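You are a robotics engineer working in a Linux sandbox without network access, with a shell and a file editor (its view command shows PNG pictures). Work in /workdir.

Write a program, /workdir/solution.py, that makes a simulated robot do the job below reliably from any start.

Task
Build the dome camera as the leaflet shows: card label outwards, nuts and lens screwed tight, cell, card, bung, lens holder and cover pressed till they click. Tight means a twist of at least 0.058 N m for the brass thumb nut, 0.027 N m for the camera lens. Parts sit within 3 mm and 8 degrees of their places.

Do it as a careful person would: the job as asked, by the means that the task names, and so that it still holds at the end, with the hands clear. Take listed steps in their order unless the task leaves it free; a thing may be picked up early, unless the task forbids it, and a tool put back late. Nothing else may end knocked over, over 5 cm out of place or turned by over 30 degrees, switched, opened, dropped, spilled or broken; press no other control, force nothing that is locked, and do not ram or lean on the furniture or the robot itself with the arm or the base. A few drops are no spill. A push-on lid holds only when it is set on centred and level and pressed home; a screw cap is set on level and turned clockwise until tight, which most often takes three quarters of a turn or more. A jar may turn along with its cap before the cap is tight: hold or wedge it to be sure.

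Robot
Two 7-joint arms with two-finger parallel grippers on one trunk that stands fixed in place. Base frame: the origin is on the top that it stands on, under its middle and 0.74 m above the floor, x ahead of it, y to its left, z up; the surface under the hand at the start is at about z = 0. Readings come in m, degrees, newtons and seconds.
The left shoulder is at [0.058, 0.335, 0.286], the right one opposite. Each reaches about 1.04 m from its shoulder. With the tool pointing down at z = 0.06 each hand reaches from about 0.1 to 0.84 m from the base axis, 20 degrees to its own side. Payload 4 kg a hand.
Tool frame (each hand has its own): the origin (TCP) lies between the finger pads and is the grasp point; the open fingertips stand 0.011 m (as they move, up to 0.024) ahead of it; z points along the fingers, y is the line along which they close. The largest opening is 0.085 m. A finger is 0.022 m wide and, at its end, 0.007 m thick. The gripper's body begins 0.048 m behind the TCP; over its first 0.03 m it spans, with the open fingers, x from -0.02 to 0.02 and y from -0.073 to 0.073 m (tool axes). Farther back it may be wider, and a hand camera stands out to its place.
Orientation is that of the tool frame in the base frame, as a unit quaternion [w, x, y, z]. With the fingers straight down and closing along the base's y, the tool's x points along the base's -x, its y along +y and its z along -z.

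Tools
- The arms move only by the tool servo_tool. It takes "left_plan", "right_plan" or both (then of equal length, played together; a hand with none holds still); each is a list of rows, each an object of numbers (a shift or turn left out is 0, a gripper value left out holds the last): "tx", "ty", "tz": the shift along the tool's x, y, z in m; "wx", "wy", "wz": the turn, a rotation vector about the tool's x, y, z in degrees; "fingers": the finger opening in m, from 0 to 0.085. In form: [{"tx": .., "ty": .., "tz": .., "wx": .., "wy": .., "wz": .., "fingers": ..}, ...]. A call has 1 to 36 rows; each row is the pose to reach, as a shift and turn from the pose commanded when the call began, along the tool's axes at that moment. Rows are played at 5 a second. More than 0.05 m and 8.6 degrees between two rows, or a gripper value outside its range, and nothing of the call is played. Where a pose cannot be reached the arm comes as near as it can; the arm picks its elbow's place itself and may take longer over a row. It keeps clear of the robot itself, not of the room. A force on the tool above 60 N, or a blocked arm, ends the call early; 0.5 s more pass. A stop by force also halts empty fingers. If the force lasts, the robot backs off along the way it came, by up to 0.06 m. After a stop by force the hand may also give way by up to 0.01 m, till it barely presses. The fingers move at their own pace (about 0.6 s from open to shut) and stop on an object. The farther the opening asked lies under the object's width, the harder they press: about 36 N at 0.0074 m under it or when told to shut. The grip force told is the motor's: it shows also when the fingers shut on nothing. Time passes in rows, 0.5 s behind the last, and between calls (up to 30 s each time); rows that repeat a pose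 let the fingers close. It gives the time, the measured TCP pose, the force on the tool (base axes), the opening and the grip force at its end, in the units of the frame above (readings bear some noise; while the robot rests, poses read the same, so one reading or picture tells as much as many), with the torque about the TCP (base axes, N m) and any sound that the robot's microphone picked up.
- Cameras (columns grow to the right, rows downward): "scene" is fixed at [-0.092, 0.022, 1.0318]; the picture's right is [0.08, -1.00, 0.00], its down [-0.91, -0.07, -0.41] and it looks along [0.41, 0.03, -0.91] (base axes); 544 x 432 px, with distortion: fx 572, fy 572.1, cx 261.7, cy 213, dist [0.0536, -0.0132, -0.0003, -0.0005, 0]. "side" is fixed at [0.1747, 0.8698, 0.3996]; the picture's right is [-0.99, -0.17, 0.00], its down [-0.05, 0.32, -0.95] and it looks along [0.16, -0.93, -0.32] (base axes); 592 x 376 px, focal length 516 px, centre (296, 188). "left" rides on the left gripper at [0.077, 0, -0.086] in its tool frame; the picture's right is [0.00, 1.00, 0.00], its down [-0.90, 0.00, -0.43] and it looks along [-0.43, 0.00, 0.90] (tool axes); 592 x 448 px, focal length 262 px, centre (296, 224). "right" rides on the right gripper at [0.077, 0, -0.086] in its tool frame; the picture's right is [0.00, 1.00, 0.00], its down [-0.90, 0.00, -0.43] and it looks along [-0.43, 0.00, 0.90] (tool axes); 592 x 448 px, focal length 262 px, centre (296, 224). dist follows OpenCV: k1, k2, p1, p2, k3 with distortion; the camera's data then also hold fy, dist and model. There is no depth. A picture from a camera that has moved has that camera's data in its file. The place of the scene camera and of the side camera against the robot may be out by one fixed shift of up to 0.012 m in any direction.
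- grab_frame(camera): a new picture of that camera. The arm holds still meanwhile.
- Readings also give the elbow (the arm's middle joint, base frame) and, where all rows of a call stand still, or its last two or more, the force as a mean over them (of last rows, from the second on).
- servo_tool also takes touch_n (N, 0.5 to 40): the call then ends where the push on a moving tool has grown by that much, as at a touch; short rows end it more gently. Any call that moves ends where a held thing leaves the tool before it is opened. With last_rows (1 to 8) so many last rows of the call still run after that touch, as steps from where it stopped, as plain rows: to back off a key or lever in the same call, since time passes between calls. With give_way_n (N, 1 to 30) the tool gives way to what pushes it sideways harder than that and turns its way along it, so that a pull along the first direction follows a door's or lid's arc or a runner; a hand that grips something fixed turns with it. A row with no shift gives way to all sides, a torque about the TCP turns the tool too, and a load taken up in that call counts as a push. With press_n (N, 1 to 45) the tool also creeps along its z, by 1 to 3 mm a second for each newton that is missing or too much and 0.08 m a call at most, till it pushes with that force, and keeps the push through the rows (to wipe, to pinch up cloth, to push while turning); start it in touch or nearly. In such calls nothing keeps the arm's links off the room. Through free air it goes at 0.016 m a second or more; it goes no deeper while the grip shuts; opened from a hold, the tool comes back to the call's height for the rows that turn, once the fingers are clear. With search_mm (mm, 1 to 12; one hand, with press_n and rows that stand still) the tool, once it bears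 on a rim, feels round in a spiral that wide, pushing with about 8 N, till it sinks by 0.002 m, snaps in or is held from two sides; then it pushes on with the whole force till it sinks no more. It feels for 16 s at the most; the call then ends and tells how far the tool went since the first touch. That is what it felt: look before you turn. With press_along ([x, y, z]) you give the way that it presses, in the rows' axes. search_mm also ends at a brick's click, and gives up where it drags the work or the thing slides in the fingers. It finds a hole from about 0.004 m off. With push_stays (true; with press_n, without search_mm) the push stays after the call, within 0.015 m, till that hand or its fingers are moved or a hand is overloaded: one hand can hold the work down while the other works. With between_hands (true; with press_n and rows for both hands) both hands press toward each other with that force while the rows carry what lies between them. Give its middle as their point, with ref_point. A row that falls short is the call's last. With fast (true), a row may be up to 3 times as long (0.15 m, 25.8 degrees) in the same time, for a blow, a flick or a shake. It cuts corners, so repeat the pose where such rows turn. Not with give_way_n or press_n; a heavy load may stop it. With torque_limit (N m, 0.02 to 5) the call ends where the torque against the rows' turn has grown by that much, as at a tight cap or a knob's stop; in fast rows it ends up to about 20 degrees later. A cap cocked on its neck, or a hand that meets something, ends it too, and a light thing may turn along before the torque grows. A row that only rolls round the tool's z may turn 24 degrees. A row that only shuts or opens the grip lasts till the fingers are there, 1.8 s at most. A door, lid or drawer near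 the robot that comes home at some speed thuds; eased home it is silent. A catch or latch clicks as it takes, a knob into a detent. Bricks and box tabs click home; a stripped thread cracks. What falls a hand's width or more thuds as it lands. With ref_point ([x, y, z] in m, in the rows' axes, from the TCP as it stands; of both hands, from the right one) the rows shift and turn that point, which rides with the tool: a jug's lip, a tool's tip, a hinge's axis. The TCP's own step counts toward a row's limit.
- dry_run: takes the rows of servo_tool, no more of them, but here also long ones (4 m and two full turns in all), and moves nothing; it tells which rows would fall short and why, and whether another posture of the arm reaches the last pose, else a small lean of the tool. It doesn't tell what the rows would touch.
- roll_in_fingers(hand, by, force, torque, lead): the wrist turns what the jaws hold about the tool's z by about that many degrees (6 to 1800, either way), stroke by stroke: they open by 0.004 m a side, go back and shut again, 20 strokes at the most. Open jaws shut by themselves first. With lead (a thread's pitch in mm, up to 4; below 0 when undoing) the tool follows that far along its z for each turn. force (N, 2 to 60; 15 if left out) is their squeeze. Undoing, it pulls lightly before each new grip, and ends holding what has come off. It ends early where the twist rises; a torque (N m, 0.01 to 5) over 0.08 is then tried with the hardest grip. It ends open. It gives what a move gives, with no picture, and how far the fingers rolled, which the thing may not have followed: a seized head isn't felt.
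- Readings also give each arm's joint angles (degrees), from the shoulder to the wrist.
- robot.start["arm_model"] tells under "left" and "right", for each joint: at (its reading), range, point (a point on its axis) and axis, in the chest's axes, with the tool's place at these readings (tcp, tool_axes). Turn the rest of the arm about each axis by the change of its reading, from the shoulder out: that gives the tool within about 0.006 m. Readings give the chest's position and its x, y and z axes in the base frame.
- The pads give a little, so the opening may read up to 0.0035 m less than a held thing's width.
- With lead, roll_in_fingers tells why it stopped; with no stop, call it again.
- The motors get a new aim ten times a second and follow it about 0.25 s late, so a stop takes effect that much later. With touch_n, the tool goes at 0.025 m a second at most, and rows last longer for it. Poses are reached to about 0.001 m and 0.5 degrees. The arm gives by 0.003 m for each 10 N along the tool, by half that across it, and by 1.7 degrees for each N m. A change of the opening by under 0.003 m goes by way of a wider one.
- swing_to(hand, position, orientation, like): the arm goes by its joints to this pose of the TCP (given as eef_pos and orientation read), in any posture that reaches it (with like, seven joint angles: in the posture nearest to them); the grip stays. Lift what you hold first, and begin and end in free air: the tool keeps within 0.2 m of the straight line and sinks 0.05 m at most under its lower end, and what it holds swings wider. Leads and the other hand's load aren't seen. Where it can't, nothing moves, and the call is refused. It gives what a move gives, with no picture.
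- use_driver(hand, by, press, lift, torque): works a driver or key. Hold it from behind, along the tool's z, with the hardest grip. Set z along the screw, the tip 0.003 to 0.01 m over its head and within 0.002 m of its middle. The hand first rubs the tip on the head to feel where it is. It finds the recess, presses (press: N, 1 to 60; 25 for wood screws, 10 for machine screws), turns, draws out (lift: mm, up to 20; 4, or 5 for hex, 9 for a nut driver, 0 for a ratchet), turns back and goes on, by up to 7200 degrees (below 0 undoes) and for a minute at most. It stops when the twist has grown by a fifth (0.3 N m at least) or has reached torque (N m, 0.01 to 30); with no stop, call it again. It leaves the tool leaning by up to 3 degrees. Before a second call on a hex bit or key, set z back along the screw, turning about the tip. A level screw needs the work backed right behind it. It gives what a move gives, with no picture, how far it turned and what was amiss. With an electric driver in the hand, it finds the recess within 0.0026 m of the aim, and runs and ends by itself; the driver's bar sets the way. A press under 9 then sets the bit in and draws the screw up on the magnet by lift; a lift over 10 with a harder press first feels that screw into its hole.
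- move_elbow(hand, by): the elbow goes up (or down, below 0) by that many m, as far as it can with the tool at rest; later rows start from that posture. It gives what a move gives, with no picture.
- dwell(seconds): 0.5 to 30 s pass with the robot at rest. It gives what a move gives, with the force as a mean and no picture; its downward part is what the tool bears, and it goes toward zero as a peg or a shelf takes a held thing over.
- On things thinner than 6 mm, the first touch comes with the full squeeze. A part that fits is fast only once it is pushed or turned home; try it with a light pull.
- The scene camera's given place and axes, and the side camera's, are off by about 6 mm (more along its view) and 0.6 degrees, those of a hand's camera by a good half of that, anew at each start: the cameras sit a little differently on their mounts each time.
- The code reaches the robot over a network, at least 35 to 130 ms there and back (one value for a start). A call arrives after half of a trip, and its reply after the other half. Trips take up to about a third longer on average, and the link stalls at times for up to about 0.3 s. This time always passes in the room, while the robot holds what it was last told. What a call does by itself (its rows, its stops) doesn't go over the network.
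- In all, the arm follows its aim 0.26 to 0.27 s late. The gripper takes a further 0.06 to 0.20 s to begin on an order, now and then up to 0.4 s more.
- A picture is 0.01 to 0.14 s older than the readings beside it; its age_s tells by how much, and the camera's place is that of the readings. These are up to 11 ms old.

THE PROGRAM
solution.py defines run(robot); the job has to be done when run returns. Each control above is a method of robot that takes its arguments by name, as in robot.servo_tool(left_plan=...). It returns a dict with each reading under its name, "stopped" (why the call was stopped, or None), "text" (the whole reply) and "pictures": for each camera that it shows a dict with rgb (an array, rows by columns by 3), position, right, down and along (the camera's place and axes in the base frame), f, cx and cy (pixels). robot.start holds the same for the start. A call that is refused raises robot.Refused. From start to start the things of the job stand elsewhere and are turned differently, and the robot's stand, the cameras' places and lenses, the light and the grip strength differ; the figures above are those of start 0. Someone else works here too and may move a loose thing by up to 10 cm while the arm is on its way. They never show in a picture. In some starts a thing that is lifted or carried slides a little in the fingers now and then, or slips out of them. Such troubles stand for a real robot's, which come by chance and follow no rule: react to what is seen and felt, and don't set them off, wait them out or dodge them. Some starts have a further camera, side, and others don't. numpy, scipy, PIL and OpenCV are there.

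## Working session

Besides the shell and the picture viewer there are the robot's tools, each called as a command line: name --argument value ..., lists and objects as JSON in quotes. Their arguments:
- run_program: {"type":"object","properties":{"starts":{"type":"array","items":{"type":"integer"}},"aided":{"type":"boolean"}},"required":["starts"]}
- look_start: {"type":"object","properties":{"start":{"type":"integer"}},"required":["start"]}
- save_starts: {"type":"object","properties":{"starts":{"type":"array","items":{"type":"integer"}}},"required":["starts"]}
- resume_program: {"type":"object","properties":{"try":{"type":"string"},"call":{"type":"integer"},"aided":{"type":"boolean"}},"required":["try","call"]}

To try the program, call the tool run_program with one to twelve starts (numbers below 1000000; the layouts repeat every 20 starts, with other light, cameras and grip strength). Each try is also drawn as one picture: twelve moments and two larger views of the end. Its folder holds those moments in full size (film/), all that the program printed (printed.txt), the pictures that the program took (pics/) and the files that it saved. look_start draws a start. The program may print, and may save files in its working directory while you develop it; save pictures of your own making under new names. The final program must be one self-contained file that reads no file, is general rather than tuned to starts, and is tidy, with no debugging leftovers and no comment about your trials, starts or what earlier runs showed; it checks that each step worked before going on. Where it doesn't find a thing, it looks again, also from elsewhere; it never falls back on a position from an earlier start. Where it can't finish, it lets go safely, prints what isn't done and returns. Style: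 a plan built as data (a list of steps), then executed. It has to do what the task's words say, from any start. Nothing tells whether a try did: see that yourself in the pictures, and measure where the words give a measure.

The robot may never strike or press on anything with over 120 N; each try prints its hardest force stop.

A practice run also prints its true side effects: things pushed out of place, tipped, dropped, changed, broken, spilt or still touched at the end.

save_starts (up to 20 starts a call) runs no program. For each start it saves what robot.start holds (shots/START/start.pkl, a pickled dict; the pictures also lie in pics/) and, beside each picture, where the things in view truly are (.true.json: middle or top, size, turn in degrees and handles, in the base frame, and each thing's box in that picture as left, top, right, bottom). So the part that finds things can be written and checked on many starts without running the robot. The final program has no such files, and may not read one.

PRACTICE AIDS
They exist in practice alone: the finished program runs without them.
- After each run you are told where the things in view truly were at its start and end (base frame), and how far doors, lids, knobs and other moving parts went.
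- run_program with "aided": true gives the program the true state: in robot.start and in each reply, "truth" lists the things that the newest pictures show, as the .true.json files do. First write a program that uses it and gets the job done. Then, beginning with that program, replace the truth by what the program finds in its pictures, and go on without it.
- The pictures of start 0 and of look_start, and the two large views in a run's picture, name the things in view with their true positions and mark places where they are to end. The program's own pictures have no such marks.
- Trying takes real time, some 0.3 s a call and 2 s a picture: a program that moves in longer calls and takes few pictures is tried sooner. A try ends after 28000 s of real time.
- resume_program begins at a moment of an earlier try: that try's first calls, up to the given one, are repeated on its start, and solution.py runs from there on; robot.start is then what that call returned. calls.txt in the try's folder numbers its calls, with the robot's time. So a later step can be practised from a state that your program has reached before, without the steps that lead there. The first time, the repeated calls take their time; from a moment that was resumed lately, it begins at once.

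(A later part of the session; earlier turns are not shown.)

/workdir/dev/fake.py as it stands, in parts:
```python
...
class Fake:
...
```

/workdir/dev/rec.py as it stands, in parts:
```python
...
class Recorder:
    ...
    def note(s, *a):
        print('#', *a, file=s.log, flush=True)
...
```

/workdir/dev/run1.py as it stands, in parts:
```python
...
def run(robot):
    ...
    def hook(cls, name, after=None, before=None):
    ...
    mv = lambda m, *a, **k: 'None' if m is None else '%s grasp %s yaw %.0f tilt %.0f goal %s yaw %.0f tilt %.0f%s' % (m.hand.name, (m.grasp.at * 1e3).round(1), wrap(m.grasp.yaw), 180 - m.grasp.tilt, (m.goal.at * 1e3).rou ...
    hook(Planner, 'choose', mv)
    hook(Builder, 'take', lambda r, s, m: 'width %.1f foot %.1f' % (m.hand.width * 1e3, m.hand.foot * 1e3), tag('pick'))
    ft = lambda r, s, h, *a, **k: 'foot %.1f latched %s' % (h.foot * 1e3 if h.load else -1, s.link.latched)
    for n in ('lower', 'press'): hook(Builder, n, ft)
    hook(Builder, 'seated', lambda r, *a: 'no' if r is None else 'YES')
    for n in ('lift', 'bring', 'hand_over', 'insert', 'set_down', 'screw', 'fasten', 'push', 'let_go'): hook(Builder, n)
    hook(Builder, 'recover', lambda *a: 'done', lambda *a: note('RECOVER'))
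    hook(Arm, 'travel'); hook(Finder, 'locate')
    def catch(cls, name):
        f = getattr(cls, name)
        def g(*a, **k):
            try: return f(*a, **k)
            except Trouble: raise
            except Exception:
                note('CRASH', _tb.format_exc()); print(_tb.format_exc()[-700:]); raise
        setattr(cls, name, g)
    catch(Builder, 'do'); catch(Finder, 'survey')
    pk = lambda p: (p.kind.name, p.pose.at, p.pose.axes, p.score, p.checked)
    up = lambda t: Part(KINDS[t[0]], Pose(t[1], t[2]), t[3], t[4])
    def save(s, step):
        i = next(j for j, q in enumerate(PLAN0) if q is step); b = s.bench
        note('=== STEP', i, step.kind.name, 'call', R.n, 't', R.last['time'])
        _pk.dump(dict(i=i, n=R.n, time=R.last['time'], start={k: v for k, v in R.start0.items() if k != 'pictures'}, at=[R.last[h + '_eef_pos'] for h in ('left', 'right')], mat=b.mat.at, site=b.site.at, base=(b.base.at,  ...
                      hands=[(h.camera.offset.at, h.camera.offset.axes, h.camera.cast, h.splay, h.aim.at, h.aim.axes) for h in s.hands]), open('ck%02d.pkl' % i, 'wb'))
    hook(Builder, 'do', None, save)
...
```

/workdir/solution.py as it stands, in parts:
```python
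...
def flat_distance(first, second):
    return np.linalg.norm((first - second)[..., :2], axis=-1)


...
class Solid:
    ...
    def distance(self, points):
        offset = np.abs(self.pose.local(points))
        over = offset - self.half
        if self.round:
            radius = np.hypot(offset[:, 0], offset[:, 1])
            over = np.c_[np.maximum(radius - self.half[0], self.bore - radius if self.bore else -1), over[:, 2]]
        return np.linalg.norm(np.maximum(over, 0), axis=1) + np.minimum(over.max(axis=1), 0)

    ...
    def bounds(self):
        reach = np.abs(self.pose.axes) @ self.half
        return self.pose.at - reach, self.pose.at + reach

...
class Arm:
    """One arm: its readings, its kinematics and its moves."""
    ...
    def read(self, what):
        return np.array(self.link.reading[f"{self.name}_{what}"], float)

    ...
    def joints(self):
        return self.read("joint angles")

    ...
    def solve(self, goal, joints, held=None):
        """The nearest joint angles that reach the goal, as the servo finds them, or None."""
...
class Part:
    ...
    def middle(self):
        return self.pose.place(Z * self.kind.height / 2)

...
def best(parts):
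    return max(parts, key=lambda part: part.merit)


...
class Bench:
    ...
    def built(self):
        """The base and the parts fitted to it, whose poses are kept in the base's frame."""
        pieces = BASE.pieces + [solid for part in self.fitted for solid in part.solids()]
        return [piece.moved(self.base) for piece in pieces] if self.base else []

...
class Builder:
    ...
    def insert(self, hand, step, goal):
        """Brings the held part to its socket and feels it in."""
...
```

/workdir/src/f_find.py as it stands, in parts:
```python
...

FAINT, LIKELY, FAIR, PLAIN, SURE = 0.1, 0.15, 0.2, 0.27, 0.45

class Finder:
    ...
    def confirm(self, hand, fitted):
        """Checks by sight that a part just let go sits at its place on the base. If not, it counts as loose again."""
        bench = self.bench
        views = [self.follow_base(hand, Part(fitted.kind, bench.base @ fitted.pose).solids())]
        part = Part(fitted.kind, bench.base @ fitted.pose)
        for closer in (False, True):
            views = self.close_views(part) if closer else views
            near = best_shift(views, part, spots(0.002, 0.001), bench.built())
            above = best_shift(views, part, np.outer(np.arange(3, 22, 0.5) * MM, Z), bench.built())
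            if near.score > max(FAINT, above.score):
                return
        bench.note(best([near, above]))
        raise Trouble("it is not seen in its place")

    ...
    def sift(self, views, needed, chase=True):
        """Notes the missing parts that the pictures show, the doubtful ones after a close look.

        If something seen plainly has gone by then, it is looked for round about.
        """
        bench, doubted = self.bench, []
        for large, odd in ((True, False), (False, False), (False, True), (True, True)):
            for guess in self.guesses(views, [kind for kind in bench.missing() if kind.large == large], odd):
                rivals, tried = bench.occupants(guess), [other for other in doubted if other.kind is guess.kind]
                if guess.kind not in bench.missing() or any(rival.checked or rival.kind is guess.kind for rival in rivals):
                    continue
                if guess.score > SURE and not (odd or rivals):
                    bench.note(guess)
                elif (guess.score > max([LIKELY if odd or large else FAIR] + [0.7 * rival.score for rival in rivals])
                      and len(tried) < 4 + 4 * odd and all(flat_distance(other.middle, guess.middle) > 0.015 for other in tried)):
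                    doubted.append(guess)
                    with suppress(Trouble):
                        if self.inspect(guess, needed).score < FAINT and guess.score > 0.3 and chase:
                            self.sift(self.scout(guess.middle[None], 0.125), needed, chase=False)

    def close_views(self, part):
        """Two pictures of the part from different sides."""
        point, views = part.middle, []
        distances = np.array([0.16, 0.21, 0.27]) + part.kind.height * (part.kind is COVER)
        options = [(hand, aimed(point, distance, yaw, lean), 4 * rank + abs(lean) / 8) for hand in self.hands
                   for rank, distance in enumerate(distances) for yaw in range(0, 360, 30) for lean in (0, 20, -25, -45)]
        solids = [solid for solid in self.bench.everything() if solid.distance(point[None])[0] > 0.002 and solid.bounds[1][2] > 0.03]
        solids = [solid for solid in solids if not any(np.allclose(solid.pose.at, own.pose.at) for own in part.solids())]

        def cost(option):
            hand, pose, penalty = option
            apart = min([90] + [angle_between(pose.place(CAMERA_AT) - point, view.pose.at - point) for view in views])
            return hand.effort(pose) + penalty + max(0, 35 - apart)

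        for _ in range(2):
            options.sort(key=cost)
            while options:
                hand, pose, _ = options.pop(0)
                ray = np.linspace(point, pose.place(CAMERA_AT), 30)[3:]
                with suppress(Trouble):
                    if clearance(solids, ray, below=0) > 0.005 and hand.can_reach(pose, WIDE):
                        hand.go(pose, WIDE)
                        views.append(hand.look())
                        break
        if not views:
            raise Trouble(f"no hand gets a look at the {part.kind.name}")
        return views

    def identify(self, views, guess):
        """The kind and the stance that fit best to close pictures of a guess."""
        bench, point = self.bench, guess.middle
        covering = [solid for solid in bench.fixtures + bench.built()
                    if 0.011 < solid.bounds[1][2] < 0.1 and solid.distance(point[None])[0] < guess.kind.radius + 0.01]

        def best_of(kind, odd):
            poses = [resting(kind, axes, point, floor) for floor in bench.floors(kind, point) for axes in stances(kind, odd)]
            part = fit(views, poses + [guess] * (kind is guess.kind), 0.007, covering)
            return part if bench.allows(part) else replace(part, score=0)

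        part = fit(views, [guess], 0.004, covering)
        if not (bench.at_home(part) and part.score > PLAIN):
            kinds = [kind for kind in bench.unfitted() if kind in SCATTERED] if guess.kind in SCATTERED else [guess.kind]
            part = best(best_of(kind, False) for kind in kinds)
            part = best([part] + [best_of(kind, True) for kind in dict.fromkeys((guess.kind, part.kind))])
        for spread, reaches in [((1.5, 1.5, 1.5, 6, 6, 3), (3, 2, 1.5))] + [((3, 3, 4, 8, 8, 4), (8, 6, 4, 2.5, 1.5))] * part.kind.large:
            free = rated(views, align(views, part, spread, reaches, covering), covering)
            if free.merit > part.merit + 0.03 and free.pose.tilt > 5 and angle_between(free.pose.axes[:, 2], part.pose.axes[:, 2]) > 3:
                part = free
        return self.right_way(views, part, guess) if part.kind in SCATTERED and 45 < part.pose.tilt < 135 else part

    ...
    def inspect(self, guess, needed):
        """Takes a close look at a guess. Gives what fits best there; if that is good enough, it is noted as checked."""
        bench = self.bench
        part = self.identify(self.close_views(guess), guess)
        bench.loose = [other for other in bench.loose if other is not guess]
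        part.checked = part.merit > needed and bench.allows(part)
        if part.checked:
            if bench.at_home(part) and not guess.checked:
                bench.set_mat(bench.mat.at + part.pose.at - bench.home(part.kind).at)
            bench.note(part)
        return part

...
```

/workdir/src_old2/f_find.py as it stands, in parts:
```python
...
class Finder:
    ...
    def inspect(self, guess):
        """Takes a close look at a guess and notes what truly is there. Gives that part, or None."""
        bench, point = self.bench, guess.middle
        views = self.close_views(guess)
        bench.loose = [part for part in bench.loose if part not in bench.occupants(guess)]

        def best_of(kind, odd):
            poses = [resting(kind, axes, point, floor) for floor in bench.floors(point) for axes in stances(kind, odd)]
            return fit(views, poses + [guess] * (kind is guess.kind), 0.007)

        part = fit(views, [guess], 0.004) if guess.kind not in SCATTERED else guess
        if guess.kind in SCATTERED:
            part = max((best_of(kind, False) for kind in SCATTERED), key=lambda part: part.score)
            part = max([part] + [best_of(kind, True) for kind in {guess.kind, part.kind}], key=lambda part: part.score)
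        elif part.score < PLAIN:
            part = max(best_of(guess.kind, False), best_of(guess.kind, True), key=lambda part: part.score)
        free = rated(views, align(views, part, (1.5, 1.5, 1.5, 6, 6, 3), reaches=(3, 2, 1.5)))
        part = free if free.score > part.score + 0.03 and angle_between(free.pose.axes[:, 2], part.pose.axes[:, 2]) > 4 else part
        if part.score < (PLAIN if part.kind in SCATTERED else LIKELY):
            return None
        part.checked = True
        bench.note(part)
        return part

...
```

```bash
cd /workdir && python - <<'E'
def sub(p,a,b):
    s=open(p).read();assert s.count(a)==1,(p,a,s.count(a));open(p,'w').write(s.replace(a,b))
f='src/f_find.py'
sub(f,'FAINT, LIKELY, FAIR, PLAIN, SURE = 0.1, 0.15, 0.2, 0.27, 0.45','FAINT, LIKELY, FAIR, PLAIN, GOOD, SURE = 0.1, 0.15, 0.2, 0.25, 0.33, 0.45')
sub(f,'''    def close_views(self, part):
        """Two pictures of the part from different sides."""
        point, views = part.middle, []
''','''    def close_views(self, part, earlier=()):
        """The earlier pictures of the part and two more, all from different sides."""
        point, views = part.middle, list(earlier)
''')
sub(f,'''        bench, point = self.bench, guess.middle
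        covering = [solid for solid in bench.fixtures + bench.built()
                    if 0.011 < solid.bounds[1][2] < 0.1 and solid.distance(point[None])[0] < guess.kind.radius + 0.01]

        def best_of(kind, odd):
''','''        bench = self.bench
        covering = [solid for solid in bench.fixtures + bench.built()
                    if 0.011 < solid.bounds[1][2] < 0.1 and solid.distance(guess.middle[None])[0] < guess.kind.radius + 0.01]

        def best_of(kind, odd, point=guess.middle):
''')
sub(f,'''            part = best([part] + [best_of(kind, True) for kind in dict.fromkeys((guess.kind, part.kind))])
''','''            part = best([part] + [best_of(kind, True) for kind in dict.fromkeys((guess.kind, part.kind))])
            if flat_distance(part.middle, guess.middle) > 0.004 and part.score > FAINT:
                part = best([part] + [best_of(part.kind, odd, part.middle) for odd in (False, True)])
''')
sub(f,'''        part = self.identify(self.close_views(guess), guess)
''','''        views = self.close_views(guess)
        part = self.identify(views, guess)
        if 0.8 * needed < part.merit < GOOD:
            part = self.identify(self.close_views(part, views), guess)
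''')
sub(f,"guess.score > 0.3 and chase","guess.score > GOOD and chase")
E
cat > dev/fakedev.py <<'E'
# runs the built solution.py (with dev wrapper) on the stand-in robot: fakedev.py LAYOUT [STOP_AT] [mishaps]
import sys,os,importlib.util
sys.path.insert(0,'/workdir/dev')
from fake import *
f=Fake(int(sys.argv[1]),[tuple(a.split(':')) for a in sys.argv[3:]])
os.makedirs('/tmp/fd',exist_ok=True);os.chdir('/tmp/fd')
spec=importlib.util.spec_from_file_location('sol','/workdir/solution.py');m=importlib.util.module_from_spec(spec);sys.modules['sol']=m;spec.loader.exec_module(m)
if len(sys.argv)>2: m.STOP_AT=int(sys.argv[2])
m.run(f);print(f.t)
E
python - <<'E'
p='/workdir/dev/run1.py';s=open(p).read()
s=s.replace("    hook(Arm, 'travel'); hook(Finder, 'locate')\n","""    hook(Arm, 'travel'); hook(Finder, 'locate')
    _play = Arm.play
    def play(s, path, fingers=None):
        j0 = j = s.joints
        for p in path:
            if j is not None: j = s.solve(p, j)
        _play(s, path, fingers)
        if j is not None and np.abs(j - s.joints).max() > 8: note('DEVIATES', len(path), 'from', j0.round(), 'expected', j.round(), 'got', s.joints.round())
    Arm.play = play
""")
open(p,'w').write(s)
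E
./build dev/rec.py dev/run1.py; (cd dev; timeout 560 python t9.py 3 6 10 13 16 17 > ../v/t9.txt 2>&1 &); timeout 560 python dev/fakedev.py 12 17 slip:card 2>&1 | grep -v "GRIP.*part tilt 0" | cut -c1-140; grep -c . /tmp/fd/log.txt; grep -E "CRASH|TROUBLE|Trace" /tmp/fd/log.txt; cat v/t9.txt | grep -vE "^(GRIP|SET)"
```

```text
2008 solution.py
  t 175 FIT cell right err [-0.1  0.   1. ] yaw 12 tilt 0
  t 207 FIT capsule right err [0.  0.  0.1] yaw -169 tilt 0
  t 235 FIT bung right err [-0.  -0.   2.2] yaw 5 tilt 0
  t 253 ~~ slips card
Trying the card again: it slipped out of the fingers.
  t 276 GRIP card right bear 18.3 dy -0.3 tool tilt 0 part tilt 90
  t 295 GRIP card left bear 12.2 dy 0.0 tool tilt 45 part tilt 45
  t 296 HANDED [0.1299 0.0112 0.0863]
  t 314 FIT card left err [-0.1  0.1  0. ] yaw -0 tilt 0
  t 353 FIT blue board left err [-0.   0.1  0. ] yaw 0 tilt 0
  t 382 FIT spacer left err [ 0. -0.  0.] yaw 6 tilt 0
  t 414 FIT spacer left err [ 0. -0.  0.] yaw 28 tilt 0
  t 453 FIT spacer right err [0.1 0.  0. ] yaw 128 tilt 0
  t 481 FIT green board right err [ 0.  -0.1  0. ] yaw 0 tilt 0
  t 699 FIT nut right err [-0.   0.   0.4] yaw -8 tilt 0
  t 935 FIT nut left err [-0.  -0.   0.4] yaw 170 tilt 0
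  t 973 SET nut tilt 0 drop 0.0 tool tilt 10 [ 0.0998 -0.06    0.013 ]
  t1188 FIT nut right err [-0.   0.   0.4] yaw -94 tilt 0
  t1223 FIT lens holder left err [ 0.  -0.   0.3] yaw 89 tilt 0
  t1253 FIT lamp ring left err [-0.2  0.2  0.4] yaw -0 tilt 0
  t1469 FIT lens left err [-0. -0.  0.] yaw -12 tilt 0
  t1487 GRIP collar left bear 15.4 dy -0.0 tool tilt 1 part tilt 30
  t1498 SET collar tilt 0 drop 0.0 tool tilt 30 [-0.0497  0.1198  0.017 ]
  t1526 FIT collar left err [-0.   0.   0.2] yaw 153 tilt 0
  t1558 FIT cover right err [-0.  -0.   1.3] yaw -0 tilt 0
The dome camera is built.
1563.267213194195
935
# TROUBLE in lift : it slipped out of the fingers
  (made up nut )
=== 3
The dome camera is built.
cpu 96 sim 1287
=== 6
The dome camera is built.
cpu 57 sim 1278
=== 10
The dome camera is built.
cpu 64 sim 1281
=== 13
The dome camera is built.
cpu 42 sim 1228
=== 16
The dome camera is built.
cpu 58 sim 1271
```

```bash
cd /workdir && ./build dev/rec.py dev/run1.py
```

```text
2008 solution.py
```

run_program --starts '[3,5,6,7,10,12,13,15,16,17,18,19]' --aided true

```text
start 3: the program ran to its end; ended at 2036 s after 894 calls; force stops 0; side effects: none; picture: runs/019_start3/film.png
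truly, at the start (base frame, m): drying capsule middle [0.107, 0.205, 0.012], turned -71.0 degrees; blue circuit board middle [0.285, 0.045, 0.023], turned -90.0 degrees; green sensor board middle [0.285, 0.145, 0.02], turned -90.0 degrees; board spacer middle [0.101, 0.115, 0.006], turned 124.0 degrees; board spacer middle [0.091, 0.016, 0.006], turned -49.0 degrees; board spacer middle [0.391, -0.197, 0.014], turned 3.0 degrees; night lamp ring middle [0.28, -0.255, 0.02], turned -90.0 degrees; lens collar middle [0.339, -0.498, 0.017], turned 5.0 degrees; clock cell middle [0.444, -0.094, 0.021], turned -13.0 degrees; memory card middle [0.205, 0.13, 0.024], turned -90.0 degrees; cable hole bung middle [0.096, -0.066, 0.01], turned 52.0 degrees; brass thumb nut middle [0.127, -0.16, 0.005], turned -83.0 degrees; brass thumb nut middle [0.067, -0.107, 0.005], turned 149.0 degrees; lens holder middle [0.401, -0.316, 0.018], turned 106.0 degrees; camera lens middle [0.288, -0.493, 0.019], turned -65.0 degrees; dome cover middle [0.445, -0.432, 0.053], turned 170.0 degrees
truly, at the end (base frame, m): drying capsule middle [0.282, -0.077, 0.026], turned -56.0 degrees; blue circuit board middle [0.275, -0.121, 0.025], turned -92.0 degrees; green sensor board middle [0.275, -0.122, 0.036], turned -92.0 degrees; board spacer middle [0.256, -0.102, 0.028], turned 80.0 degrees; board spacer middle [0.296, -0.123, 0.028], turned -144.0 degrees; board spacer middle [0.255, -0.141, 0.028], turned 44.0 degrees; night lamp ring middle [0.275, -0.121, 0.05], turned -95.0 degrees; lens collar middle [0.276, -0.122, 0.062], turned 2.0 degrees; clock cell middle [0.28, -0.167, 0.027], turned -14.0 degrees; memory card middle [0.229, -0.12, 0.032], turned -92.0 degrees; cable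 hole bung middle [0.319, -0.145, 0.026], turned 51.0 degrees; brass thumb nut middle [0.254, -0.141, 0.04], turned -106.0 degrees; brass thumb nut middle [0.296, -0.122, 0.04], turned 123.0 degrees; brass thumb nut middle [0.255, -0.101, 0.04], turned -116.0 degrees; lens holder middle [0.275, -0.122, 0.045], turned 87.0 degrees; camera lens middle [0.275, -0.122, 0.059], turned -67.0 degrees
Trying the nut again: the left arm has no clear way to its goal.
The dome camera is built.

start 5: the program ran to its end; ended at 2107 s after 977 calls; force stops 0; side effects: none; picture: runs/019_start5/film.png
truly, at the start (base frame, m): drying capsule middle [0.155, -0.028, 0.012], turned 64.0 degrees; blue circuit board middle [0.335, 0.195, 0.023], turned -90.0 degrees; green sensor board middle [0.335, 0.295, 0.02], turned -90.0 degrees; board spacer middle [0.367, 0.352, 0.014], turned 168.0 degrees; board spacer middle [0.289, 0.39, 0.015], turned -22.0 degrees; board spacer middle [0.481, 0.255, 0.014], turned -47.0 degrees; night lamp ring middle [0.33, -0.105, 0.02], turned -90.0 degrees; lens collar middle [0.458, -0.081, 0.017], turned 13.0 degrees; clock cell middle [0.464, 0.137, 0.021], turned 177.0 degrees; memory card middle [0.255, 0.28, 0.024], turned -90.0 degrees; cable hole bung middle [0.225, 0.01, 0.018], turned 134.0 degrees; brass thumb nut middle [0.484, 0.09, 0.013], turned -38.0 degrees; brass thumb nut middle [0.427, 0.011, 0.013], turned 54.0 degrees; brass thumb nut middle [0.46, -0.165, 0.013], turned -174.0 degrees; lens holder middle [0.12, -0.043, 0.01], turned 91.0 degrees; camera lens middle [0.245, -0.31, 0.019], turned 137.0 degrees
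truly, at the end (base frame, m): drying capsule middle [0.324, 0.075, 0.026], turned 65.0 degrees; blue circuit board middle [0.318, 0.03, 0.025], turned -91.0 degrees; green sensor board middle [0.318, 0.03, 0.036], turned -91.0 degrees; board spacer middle [0.299, 0.051, 0.028], turned -157.0 degrees; board spacer middle [0.339, 0.03, 0.028], turned 3.0 degrees; night lamp ring middle [0.318, 0.03, 0.05], turned -94.0 degrees; lens collar middle [0.318, 0.03, 0.062], turned 14.0 degrees; clock cell middle [0.324, -0.015, 0.027], turned 146.0 degrees; memory card middle [0.272, 0.03, 0.032], turned -90.0 degrees; cable hole bung middle [0.363, 0.008, 0.026], turned 134.0 degrees; brass thumb nut middle [0.339, 0.03, 0.04], turned -65.0 degrees; brass thumb nut middle [0.298, 0.05, 0.04], turned 30.0 degrees; brass thumb nut middle [0.298, 0.01, 0.04], turned 165.0 degrees; lens holder middle [0.318, 0.03, 0.045], turned 178.0 degrees; camera lens middle [0.318, 0.03, 0.059], turned 136.0 degrees; dome cover middle [0.318, 0.03, 0.059], turned -90.0 degrees
Trying the nut again: it does not come tight.
Trying the nut again: it does not come tight.
The dome camera is built.

start 6: the program ran to its end; ended at 2292 s after 1071 calls; force stops 0; side effects: none; picture: runs/019_start6/film.png
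truly, at the start (base frame, m): drying capsule middle [0.254, 0.245, 0.021], turned 74.0 degrees; blue circuit board middle [0.285, 0.045, 0.023], turned -90.0 degrees; green sensor board middle [0.285, 0.145, 0.02], turned -90.0 degrees; board spacer middle [0.463, 0.1, 0.006], turned -87.0 degrees; board spacer middle [0.389, -0.203, 0.014], turned 56.0 degrees; board spacer middle [0.421, 0.121, 0.014], turned 77.0 degrees; night lamp ring middle [0.28, -0.255, 0.02], turned -90.0 degrees; lens collar middle [0.396, -0.033, 0.017], turned 104.0 degrees; clock cell middle [0.047, 0.117, 0.013], turned -158.0 degrees; memory card middle [0.205, 0.13, 0.024], turned -90.0 degrees; cable hole bung middle [0.331, 0.216, 0.018], turned -128.0 degrees; brass thumb nut middle [0.373, -0.105, 0.013], turned -151.0 degrees; brass thumb nut middle [0.421, -0.197, 0.013], turned 120.0 degrees; brass thumb nut middle [0.468, -0.431, 0.007], turned 88.0 degrees; lens holder middle [0.021, -0.406, 0.01], turned 145.0 degrees; camera lens middle [0.386, -0.153, 0.019], turned 87.0 degrees
truly, at the end (base frame, m): drying capsule middle [0.274, -0.075, 0.026], turned 74.0 degrees; blue circuit board middle [0.268, -0.119, 0.025], turned -90.0 degrees; green sensor board middle [0.268, -0.12, 0.036], turned -91.0 degrees; board spacer middle [0.289, -0.12, 0.028], turned 146.0 degrees; board spacer middle [0.248, -0.099, 0.028], turned 132.0 degrees; board spacer middle [0.248, -0.139, 0.028], turned 90.0 degrees; night lamp ring middle [0.268, -0.12, 0.05], turned -94.0 degrees; lens collar middle [0.268, -0.119, 0.062], turned 104.0 degrees; clock cell middle [0.274, -0.165, 0.027], turned -158.0 degrees; memory card middle [0.222, -0.12, 0.032], turned -90.0 degrees; cable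 hole bung middle [0.313, -0.142, 0.026], turned -128.0 degrees; brass thumb nut middle [0.248, -0.1, 0.04], turned -169.0 degrees; brass thumb nut middle [0.248, -0.14, 0.04], turned 100.0 degrees; brass thumb nut middle [0.289, -0.12, 0.04], turned 153.0 degrees; lens holder middle [0.268, -0.12, 0.045], turned -2.0 degrees; camera lens middle [0.268, -0.12, 0.059], turned 86.0 degrees
Trying the card again: it is stuck.
Trying the card again: it is not between the fingers.
Trying the nut again: the right arm did not get through: stopped in row 1 (right hand): the held thing left the tool; the commanded pose is now the measured one.
Trying the lens holder again: it is no longer there.
Trying the lens holder again: swing_to was refused: it found no way there; nothing moved.
The dome camera is built.

start 7: the program ran to its end; ended at 2098 s after 930 calls; force stops 0; side effects: none; picture: runs/019_start7/film.png
truly, at the start (base frame, m): drying capsule middle [0.44, 0.116, 0.02], turned -57.0 degrees; blue circuit board middle [0.335, 0.145, 0.023], turned -90.0 degrees; green sensor board middle [0.335, 0.245, 0.02], turned -90.0 degrees; board spacer middle [0.211, -0.041, 0.014], turned -177.0 degrees; board spacer middle [0.132, 0.258, 0.006], turned -50.0 degrees; board spacer middle [0.102, 0.15, 0.006], turned 145.0 degrees; night lamp ring middle [0.33, -0.155, 0.02], turned -90.0 degrees; lens collar middle [0.466, 0.175, 0.017], turned -97.0 degrees; clock cell middle [0.432, -0.007, 0.021], turned -174.0 degrees; memory card middle [0.255, 0.23, 0.024], turned -90.0 degrees; cable hole bung middle [0.145, -0.07, 0.01], turned 167.0 degrees; brass thumb nut middle [0.164, -0.237, 0.005], turned -97.0 degrees; brass thumb nut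 middle [0.289, -0.411, 0.007], turned -2.0 degrees; brass thumb nut middle [0.114, -0.281, 0.005], turned -97.0 degrees; lens holder middle [0.164, -0.327, 0.01], turned 122.0 degrees; camera lens middle [0.47, -0.03, 0.019], turned 85.0 degrees
truly, at the end (base frame, m): drying capsule middle [0.327, 0.024, 0.026], turned -57.0 degrees; blue circuit board middle [0.32, -0.021, 0.025], turned -91.0 degrees; green sensor board middle [0.321, -0.02, 0.036], turned -91.0 degrees; night lamp ring middle [0.321, -0.02, 0.05], turned -95.0 degrees; lens collar middle [0.321, -0.019, 0.062], turned -99.0 degrees; clock cell middle [0.326, -0.065, 0.028], turned -174.0 degrees; memory card middle [0.274, -0.02, 0.032], turned -91.0 degrees; cable hole bung middle [0.365, -0.043, 0.026], turned -178.0 degrees; brass thumb nut middle [0.3, -0.04, 0.04], turned -120.0 degrees; brass thumb nut middle [0.3, 0.0, 0.04], turned 30.0 degrees; brass thumb nut middle [0.341, -0.02, 0.04], turned -136.0 degrees; lens holder middle [0.321, -0.02, 0.045], turned 178.0 degrees; camera lens middle [0.32, -0.02, 0.059], turned 83.0 degrees; dome cover middle [0.32, -0.02, 0.059], turned -91.0 degrees
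Trying the nut again: it is no longer there.
Trying the nut again: swing_to was refused: it found no way there; nothing moved.
The dome camera is built.

start 10: the program ran to its end; ended at 2118 s after 991 calls; force stops 0; side effects: none; picture: runs/019_start10/film.png
truly, at the start (base frame, m): drying capsule middle [0.416, 0.142, 0.02], turned 122.0 degrees; blue circuit board middle [0.285, 0.145, 0.023], turned -90.0 degrees; green sensor board middle [0.285, 0.245, 0.02], turned -90.0 degrees; board spacer middle [0.368, 0.074, 0.014], turned 105.0 degrees; board spacer middle [0.094, 0.23, 0.006], turned 134.0 degrees; board spacer middle [0.428, 0.113, 0.014], turned -80.0 degrees; night lamp ring middle [0.28, -0.155, 0.02], turned -90.0 degrees; lens collar middle [0.424, -0.02, 0.017], turned -149.0 degrees; clock cell middle [0.394, 0.278, 0.022], turned -19.0 degrees; memory card middle [0.205, 0.23, 0.024], turned -90.0 degrees; cable hole bung middle [0.159, 0.336, 0.018], turned 48.0 degrees; brass thumb nut middle [0.466, -0.207, 0.007], turned 88.0 degrees; brass thumb nut middle [0.412, -0.183, 0.013], turned 57.0 degrees; brass thumb nut middle [0.273, -0.443, 0.005], turned 78.0 degrees; lens holder middle [0.436, -0.114, 0.018], turned 125.0 degrees; camera lens middle [0.115, 0.025, 0.011], turned 38.0 degrees
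truly, at the end (base frame, m): drying capsule middle [0.28, 0.024, 0.026], turned 108.0 degrees; blue circuit board middle [0.274, -0.02, 0.025], turned -91.0 degrees; green sensor board middle [0.274, -0.02, 0.037], turned -91.0 degrees; night lamp ring middle [0.274, -0.02, 0.05], turned -91.0 degrees; lens collar middle [0.275, -0.02, 0.062], turned -151.0 degrees; clock cell middle [0.279, -0.065, 0.028], turned -20.0 degrees; memory card middle [0.227, -0.019, 0.033], turned -91.0 degrees; cable hole bung middle [0.318, -0.043, 0.026], turned 31.0 degrees; brass thumb nut middle [0.294, -0.021, 0.04], turned 58.0 degrees; brass thumb nut middle [0.253, -0.04, 0.04], turned 37.0 degrees; brass thumb nut middle [0.254, 0.0, 0.04], turned 56.0 degrees; lens holder middle [0.274, -0.02, 0.045], turned 179.0 degrees; camera lens middle [0.274, -0.02, 0.059], turned 49.0 degrees; dome cover middle [0.273, -0.02, 0.059], turned -153.0 degrees
Trying the spacer again: it is no longer there.
The dome camera is built.

start 12: the program ran to its end; ended at 2071 s after 918 calls; force stops 0; side effects: none; picture: runs/019_start12/film.png
truly, at the start (base frame, m): drying capsule middle [0.138, 0.095, 0.012], turned 91.0 degrees; blue circuit board middle [0.335, 0.145, 0.023], turned -90.0 degrees; green sensor board middle [0.335, 0.245, 0.02], turned -90.0 degrees; board spacer middle [0.267, 0.353, 0.015], turned -21.0 degrees; board spacer middle [0.481, -0.073, 0.014], turned 55.0 degrees; board spacer middle [0.32, 0.319, 0.015], turned -27.0 degrees; night lamp ring middle [0.33, -0.155, 0.02], turned -90.0 degrees; lens collar middle [0.199, 0.013, 0.016], turned -30.0 degrees; clock cell middle [0.471, 0.05, 0.021], turned 144.0 degrees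; memory card middle [0.255, 0.23, 0.024], turned -90.0 degrees; cable hole bung middle [0.483, 0.232, 0.018], turned 2.0 degrees; brass thumb nut middle [0.491, 0.009, 0.013], turned 161.0 degrees; brass thumb nut middle [0.17, -0.236, 0.005], turned 133.0 degrees; brass thumb nut middle [0.275, -0.444, 0.005], turned -116.0 degrees; lens holder middle [0.156, -0.194, 0.01], turned 59.0 degrees; camera lens middle [0.443, -0.178, 0.019], turned -1.0 degrees
truly, at the end (base frame, m): drying capsule middle [0.321, 0.023, 0.026], turned 92.0 degrees; blue circuit board middle [0.316, -0.022, 0.025], turned -89.0 degrees; green sensor board middle [0.316, -0.021, 0.036], turned -89.0 degrees; night lamp ring middle [0.316, -0.021, 0.05], turned -94.0 degrees; lens collar middle [0.316, -0.022, 0.062], turned -25.0 degrees; clock cell middle [0.322, -0.066, 0.027], turned 145.0 degrees; memory card middle [0.27, -0.022, 0.032], turned -89.0 degrees; cable hole bung middle [0.361, -0.043, 0.026], turned 4.0 degrees; brass thumb nut middle [0.296, -0.042, 0.04], turned 146.0 degrees; brass thumb nut middle [0.295, -0.002, 0.04], turned 111.0 degrees; brass thumb nut middle [0.337, -0.021, 0.04], turned -151.0 degrees; lens holder middle [0.316, -0.021, 0.045], turned 89.0 degrees; camera lens middle [0.316, -0.021, 0.059], turned -1.0 degrees; dome cover middle [0.316, -0.022, 0.059], turned 63.0 degrees
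Trying the card again: it is stuck.
Trying the card again: it is stuck.
Trying the card again: it is stuck.
Trying the card again: it is stuck.
The dome camera is built.

start 13: the program ran to its end; ended at 1973 s after 866 calls; force stops 0; side effects: none; picture: runs/019_start13/film.png
truly, at the start (base frame, m): drying capsule middle [0.449, 0.207, 0.02], turned -57.0 degrees; blue circuit board middle [0.335, 0.295, 0.023], turned -90.0 degrees; green sensor board middle [0.335, 0.395, 0.02], turned -90.0 degrees; board spacer middle [0.456, 0.072, 0.014], turned -122.0 degrees; board spacer middle [0.482, 0.284, 0.014], turned 106.0 degrees; board spacer middle [0.358, 0.456, 0.014], turned -48.0 degrees; night lamp ring middle [0.33, -0.005, 0.02], turned -90.0 degrees; lens collar middle [0.139, -0.033, 0.009], turned -170.0 degrees; clock cell middle [0.211, 0.477, 0.021], turned -31.0 degrees; memory card middle [0.255, 0.38, 0.024], turned -90.0 degrees; cable hole bung middle [0.112, 0.444, 0.01], turned -148.0 degrees; brass thumb nut middle [0.085, -0.096, 0.005], turned -26.0 degrees; brass thumb nut middle [0.494, 0.083, 0.013], turned 176.0 degrees; brass thumb nut middle [0.455, -0.077, 0.013], turned 115.0 degrees; lens holder middle [0.491, -0.057, 0.018], turned 58.0 degrees; camera lens middle [0.43, 0.031, 0.019], turned 66.0 degrees
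truly, at the end (base frame, m): drying capsule middle [0.328, 0.175, 0.026], turned -58.0 degrees; blue circuit board middle [0.322, 0.13, 0.026], turned -91.0 degrees; green sensor board middle [0.322, 0.13, 0.037], turned -91.0 degrees; board spacer middle [0.301, 0.11, 0.028], turned -36.0 degrees; night lamp ring middle [0.321, 0.13, 0.05], turned -93.0 degrees; lens collar middle [0.322, 0.13, 0.062], turned -170.0 degrees; clock cell middle [0.327, 0.085, 0.028], turned -31.0 degrees; memory card middle [0.275, 0.131, 0.032], turned -91.0 degrees; cable hole bung middle [0.366, 0.108, 0.026], turned -151.0 degrees; brass thumb nut middle [0.342, 0.13, 0.04], turned -34.0 degrees; brass thumb nut middle [0.301, 0.11, 0.04], turned 153.0 degrees; brass thumb nut middle [0.301, 0.15, 0.04], turned 93.0 degrees; lens holder middle [0.322, 0.13, 0.045], turned 88.0 degrees; camera lens middle [0.322, 0.13, 0.059], turned 51.0 degrees; dome cover middle [0.321, 0.13, 0.059], turned 93.0 degrees
Trying the cover again: the right arm did not get through: stopped in row 9 (right hand): the held thing left the tool; the commanded pose is now the measured one.
The dome camera is built.

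start 15: the program ran to its end; ended at 1890 s after 803 calls; force stops 0; side effects: none; picture: runs/019_start15/film.png
truly, at the start (base frame, m): drying capsule middle [0.238, 0.27, 0.02], turned -71.0 degrees; blue circuit board middle [0.335, 0.095, 0.023], turned -90.0 degrees; green sensor board middle [0.335, 0.195, 0.02], turned -90.0 degrees; board spacer middle [0.207, -0.118, 0.014], turned 41.0 degrees; board spacer middle [0.5, 0.099, 0.015], turned 136.0 degrees; board spacer middle [0.464, 0.051, 0.014], turned -40.0 degrees; night lamp ring middle [0.33, -0.205, 0.02], turned -90.0 degrees; lens collar middle [0.467, -0.098, 0.017], turned -137.0 degrees; clock cell middle [0.492, 0.161, 0.022], turned 69.0 degrees; memory card middle [0.255, 0.18, 0.024], turned -90.0 degrees; cable hole bung middle [0.095, 0.077, 0.01], turned 81.0 degrees; brass thumb nut middle [0.461, -0.227, 0.013], turned -68.0 degrees; brass thumb nut middle [0.127, -0.107, 0.005], turned -74.0 degrees; brass thumb nut middle [0.043, -0.237, 0.005], turned 136.0 degrees; lens holder middle [0.5, -0.194, 0.019], turned -97.0 degrees; camera lens middle [0.147, -0.2, 0.011], turned -178.0 degrees
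truly, at the end (base frame, m): drying capsule middle [0.325, -0.024, 0.026], turned -86.0 degrees; blue circuit board middle [0.319, -0.069, 0.025], turned -91.0 degrees; green sensor board middle [0.319, -0.069, 0.036], turned -91.0 degrees; board spacer middle [0.34, -0.069, 0.028], turned -22.0 degrees; board spacer middle [0.299, -0.088, 0.028], turned 179.0 degrees; board spacer middle [0.3, -0.049, 0.028], turned -115.0 degrees; night lamp ring middle [0.319, -0.069, 0.05], turned -91.0 degrees; lens collar middle [0.318, -0.069, 0.062], turned -138.0 degrees; clock cell middle [0.325, -0.114, 0.027], turned 69.0 degrees; memory card middle [0.273, -0.068, 0.032], turned -91.0 degrees; cable hole bung middle [0.364, -0.091, 0.026], turned 80.0 degrees; brass thumb nut middle [0.3, -0.049, 0.04], turned -90.0 degrees; brass thumb nut middle [0.299, -0.089, 0.04], turned -98.0 degrees; brass thumb nut middle [0.34, -0.069, 0.04], turned 109.0 degrees; lens holder middle [0.319, -0.069, 0.045], turned -91.0 degrees; camera lens middle [0.319, -0.069, 0.059], turned -177.0 degrees
The dome camera is built.

start 16: the program ran to its end; ended at 2187 s after 1006 calls; force stops 0; side effects: none; picture: runs/019_start16/film.png
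truly, at the start (base frame, m): drying capsule middle [0.055, -0.065, 0.012], turned -42.0 degrees; blue circuit board middle [0.335, -0.005, 0.023], turned -90.0 degrees; green sensor board middle [0.335, 0.095, 0.02], turned -90.0 degrees; board spacer middle [0.462, -0.242, 0.014], turned 159.0 degrees; board spacer middle [0.448, 0.113, 0.014], turned 34.0 degrees; board spacer middle [0.456, -0.113, 0.014], turned 124.0 degrees; night lamp ring middle [0.33, -0.305, 0.02], turned -90.0 degrees; lens collar middle [0.448, -0.068, 0.017], turned -16.0 degrees; clock cell middle [0.431, -0.147, 0.021], turned 62.0 degrees; memory card middle [0.255, 0.08, 0.024], turned -90.0 degrees; cable hole bung middle [0.092, 0.09, 0.01], turned -88.0 degrees; brass thumb nut middle [0.461, -0.193, 0.013], turned 154.0 degrees; brass thumb nut middle [0.185, -0.088, 0.005], turned 55.0 degrees; brass thumb nut middle [0.17, -0.51, 0.005], turned 45.0 degrees; lens holder middle [0.546, -0.429, 0.01], turned 73.0 degrees; camera lens middle [0.163, -0.161, 0.011], turned -12.0 degrees
truly, at the end (base frame, m): drying capsule middle [0.324, -0.124, 0.026], turned -56.0 degrees; blue circuit board middle [0.319, -0.17, 0.025], turned -91.0 degrees; green sensor board middle [0.318, -0.169, 0.036], turned -91.0 degrees; board spacer middle [0.339, -0.169, 0.028], turned -146.0 degrees; board spacer middle [0.298, -0.149, 0.028], turned -20.0 degrees; board spacer middle [0.298, -0.189, 0.028], turned 170.0 degrees; night lamp ring middle [0.319, -0.169, 0.05], turned -92.0 degrees; lens collar middle [0.319, -0.168, 0.062], turned -17.0 degrees; clock cell middle [0.324, -0.215, 0.027], turned 62.0 degrees; memory card middle [0.272, -0.169, 0.032], turned -90.0 degrees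; cable hole bung middle [0.363, -0.192, 0.026], turned -89.0 degrees; brass thumb nut middle [0.298, -0.189, 0.04], turned 134.0 degrees; brass thumb nut middle [0.298, -0.149, 0.04], turned 36.0 degrees; lens holder middle [0.318, -0.169, 0.045], turned 87.0 degrees; camera lens middle [0.318, -0.169, 0.059], turned 9.0 degrees; dome cover middle [0.318, -0.17, 0.059], turned -90.0 degrees
Trying the nut again: it does not come tight.
Trying the cover again: the fingers met something.
The dome camera is built.

start 17: the program ran to its end; ended at 2190 s after 953 calls; force stops 0; side effects: none; picture: runs/019_start17/film.png
truly, at the start (base frame, m): drying capsule middle [0.162, 0.372, 0.006], turned -2.0 degrees; blue circuit board middle [0.285, 0.145, 0.023], turned -90.0 degrees; green sensor board middle [0.285, 0.245, 0.02], turned -90.0 degrees; board spacer middle [0.465, 0.207, 0.006], turned -87.0 degrees; board spacer middle [0.24, 0.311, 0.015], turned -176.0 degrees; board spacer middle [0.425, 0.203, 0.014], turned -167.0 degrees; night lamp ring middle [0.28, -0.155, 0.02], turned -90.0 degrees; lens collar middle [0.417, -0.1, 0.017], turned 25.0 degrees; clock cell middle [0.319, 0.324, 0.022], turned 104.0 degrees; memory card middle [0.205, 0.23, 0.024], turned -90.0 degrees; cable hole bung middle [0.443, 0.155, 0.018], turned 157.0 degrees; brass thumb nut middle [0.426, 0.026, 0.013], turned -47.0 degrees; brass thumb nut middle [0.123, -0.176, 0.005], turned -96.0 degrees; lens holder middle [0.368, -0.179, 0.018], turned 2.0 degrees; dome cover middle [0.37, -0.315, 0.053], turned -90.0 degrees; dome camera leaflet middle [0.58, -0.024, 0.133], turned -89.0 degrees
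truly, at the end (base frame, m): drying capsule middle [0.276, 0.025, 0.026], turned -57.0 degrees; blue circuit board middle [0.22, 0.1, 0.014], turned -90.0 degrees; green sensor board middle [0.285, 0.245, 0.02], turned -90.0 degrees; board spacer middle [0.465, 0.207, 0.006], turned -87.0 degrees; board spacer middle [0.24, 0.311, 0.015], turned -176.0 degrees; board spacer middle [0.425, 0.203, 0.014], turned -167.0 degrees; night lamp ring middle [0.28, -0.155, 0.02], turned -90.0 degrees; lens collar middle [0.417, -0.1, 0.017], turned 25.0 degrees; clock cell middle [0.275, -0.064, 0.028], turned 104.0 degrees; memory card middle [0.224, -0.019, 0.032], turned -90.0 degrees; cable hole bung middle [0.314, -0.041, 0.026], turned 157.0 degrees; brass thumb nut middle [0.426, 0.026, 0.013], turned -47.0 degrees; brass thumb nut middle [0.123, -0.176, 0.005], turned -96.0 degrees; lens holder middle [0.368, -0.179, 0.018], turned 2.0 degrees; camera lens middle [0.24, -0.359, 0.019], turned -69.0 degrees; dome cover middle [0.37, -0.315, 0.053], turned -90.0 degrees
Trying the blue board again: the right arm did not get through: stopped in row 1 (right hand): the held thing left the tool; the commanded pose is now the measured one.
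Trying the blue board again: the right arm did not get through: stopped in row 7 (right hand): the held thing left the tool; the commanded pose is now the measured one.
Trying the blue board again: it is not between the fingers.
Trying the blue board again: it is not between the fingers.
Stopped, because the blue board is not to be found. Not fitted: blue board, spacer, spacer, spacer, green board, nut, nut, nut, lens holder, lamp ring, lens, collar, cover.

start 18: the program ran to its end; ended at 1912 s after 799 calls; force stops 0; side effects: none; picture: runs/019_start18/film.png
truly, at the start (base frame, m): drying capsule middle [0.076, 0.032, 0.012], turned 26.0 degrees; blue circuit board middle [0.285, 0.045, 0.023], turned -90.0 degrees; green sensor board middle [0.285, 0.145, 0.02], turned -90.0 degrees; board spacer middle [0.384, -0.056, 0.014], turned 9.0 degrees; board spacer middle [0.411, -0.155, 0.014], turned 6.0 degrees; board spacer middle [0.404, 0.126, 0.014], turned -11.0 degrees; night lamp ring middle [0.28, -0.255, 0.02], turned -90.0 degrees; lens collar middle [0.1, -0.116, 0.009], turned -172.0 degrees; clock cell middle [0.265, 0.208, 0.022], turned -19.0 degrees; memory card middle [0.205, 0.13, 0.024], turned -90.0 degrees; cable hole bung middle [0.419, 0.079, 0.018], turned 121.0 degrees; brass thumb nut middle [0.447, -0.319, 0.013], turned -87.0 degrees; brass thumb nut middle [0.426, -0.101, 0.013], turned -36.0 degrees; brass thumb nut middle [0.177, -0.119, 0.013], turned 123.0 degrees; lens holder middle [0.203, -0.451, 0.018], turned -170.0 degrees; camera lens middle [0.404, -0.212, 0.019], turned 44.0 degrees
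truly, at the end (base frame, m): drying capsule middle [0.274, -0.076, 0.026], turned -3.0 degrees; blue circuit board middle [0.269, -0.121, 0.025], turned -89.0 degrees; green sensor board middle [0.27, -0.12, 0.036], turned -90.0 degrees; board spacer middle [0.249, -0.14, 0.028], turned 24.0 degrees; board spacer middle [0.29, -0.12, 0.028], turned -23.0 degrees; night lamp ring middle [0.27, -0.121, 0.05], turned -89.0 degrees; lens collar middle [0.269, -0.121, 0.062], turned -168.0 degrees; clock cell middle [0.276, -0.165, 0.027], turned -3.0 degrees; memory card middle [0.223, -0.121, 0.032], turned -89.0 degrees; cable hole bung middle [0.314, -0.142, 0.026], turned 121.0 degrees; brass thumb nut middle [0.29, -0.12, 0.04], turned -110.0 degrees; brass thumb nut middle [0.249, -0.101, 0.04], turned -75.0 degrees; brass thumb nut middle [0.249, -0.141, 0.04], turned 99.0 degrees; lens holder middle [0.27, -0.12, 0.045], turned -180.0 degrees; camera lens middle [0.27, -0.12, 0.059], turned 44.0 degrees; dome cover middle [0.269, -0.121, 0.059], turned -44.0 degrees
The dome camera is built.

start 19: the program ran to its end; ended at 1944 s after 843 calls; force stops 0; side effects: none; picture: runs/019_start19/film.png
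truly, at the start (base frame, m): drying capsule middle [0.147, 0.05, 0.012], turned -56.0 degrees; blue circuit board middle [0.335, 0.145, 0.023], turned -90.0 degrees; green sensor board middle [0.335, 0.245, 0.02], turned -90.0 degrees; board spacer middle [0.424, 0.098, 0.014], turned 8.0 degrees; board spacer middle [0.438, -0.004, 0.014], turned -64.0 degrees; board spacer middle [0.463, 0.034, 0.014], turned -66.0 degrees; night lamp ring middle [0.33, -0.155, 0.02], turned -90.0 degrees; lens collar middle [0.195, -0.064, 0.014], turned -90.0 degrees; clock cell middle [0.294, 0.336, 0.021], turned 30.0 degrees; memory card middle [0.255, 0.23, 0.024], turned -90.0 degrees; cable hole bung middle [0.501, 0.248, 0.018], turned -166.0 degrees; brass thumb nut middle [0.219, -0.005, 0.013], turned -4.0 degrees; brass thumb nut middle [0.212, 0.038, 0.013], turned -7.0 degrees; brass thumb nut middle [0.366, -0.351, 0.013], turned -89.0 degrees; lens holder middle [0.297, -0.433, 0.01], turned 33.0 degrees; camera lens middle [0.112, -0.092, 0.011], turned 26.0 degrees
truly, at the end (base frame, m): drying capsule middle [0.328, 0.025, 0.026], turned -60.0 degrees; blue circuit board middle [0.321, -0.02, 0.026], turned -91.0 degrees; green sensor board middle [0.321, -0.02, 0.037], turned -91.0 degrees; board spacer middle [0.301, -0.04, 0.028], turned 34.0 degrees; board spacer middle [0.342, -0.021, 0.028], turned -100.0 degrees; board spacer middle [0.302, 0.0, 0.028], turned -54.0 degrees; night lamp ring middle [0.321, -0.021, 0.05], turned -90.0 degrees; lens collar middle [0.321, -0.02, 0.062], turned -91.0 degrees; clock cell middle [0.326, -0.066, 0.028], turned 29.0 degrees; memory card middle [0.275, -0.02, 0.032], turned -91.0 degrees; cable hole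 bung middle [0.366, -0.043, 0.026], turned -167.0 degrees; brass thumb nut middle [0.342, -0.021, 0.04], turned -27.0 degrees; brass thumb nut middle [0.301, 0.0, 0.04], turned -45.0 degrees; brass thumb nut middle [0.301, -0.04, 0.04], turned -123.0 degrees; lens holder middle [0.321, -0.02, 0.045], turned 89.0 degrees; camera lens middle [0.321, -0.02, 0.059], turned 25.0 degrees
The dome camera is built.
```

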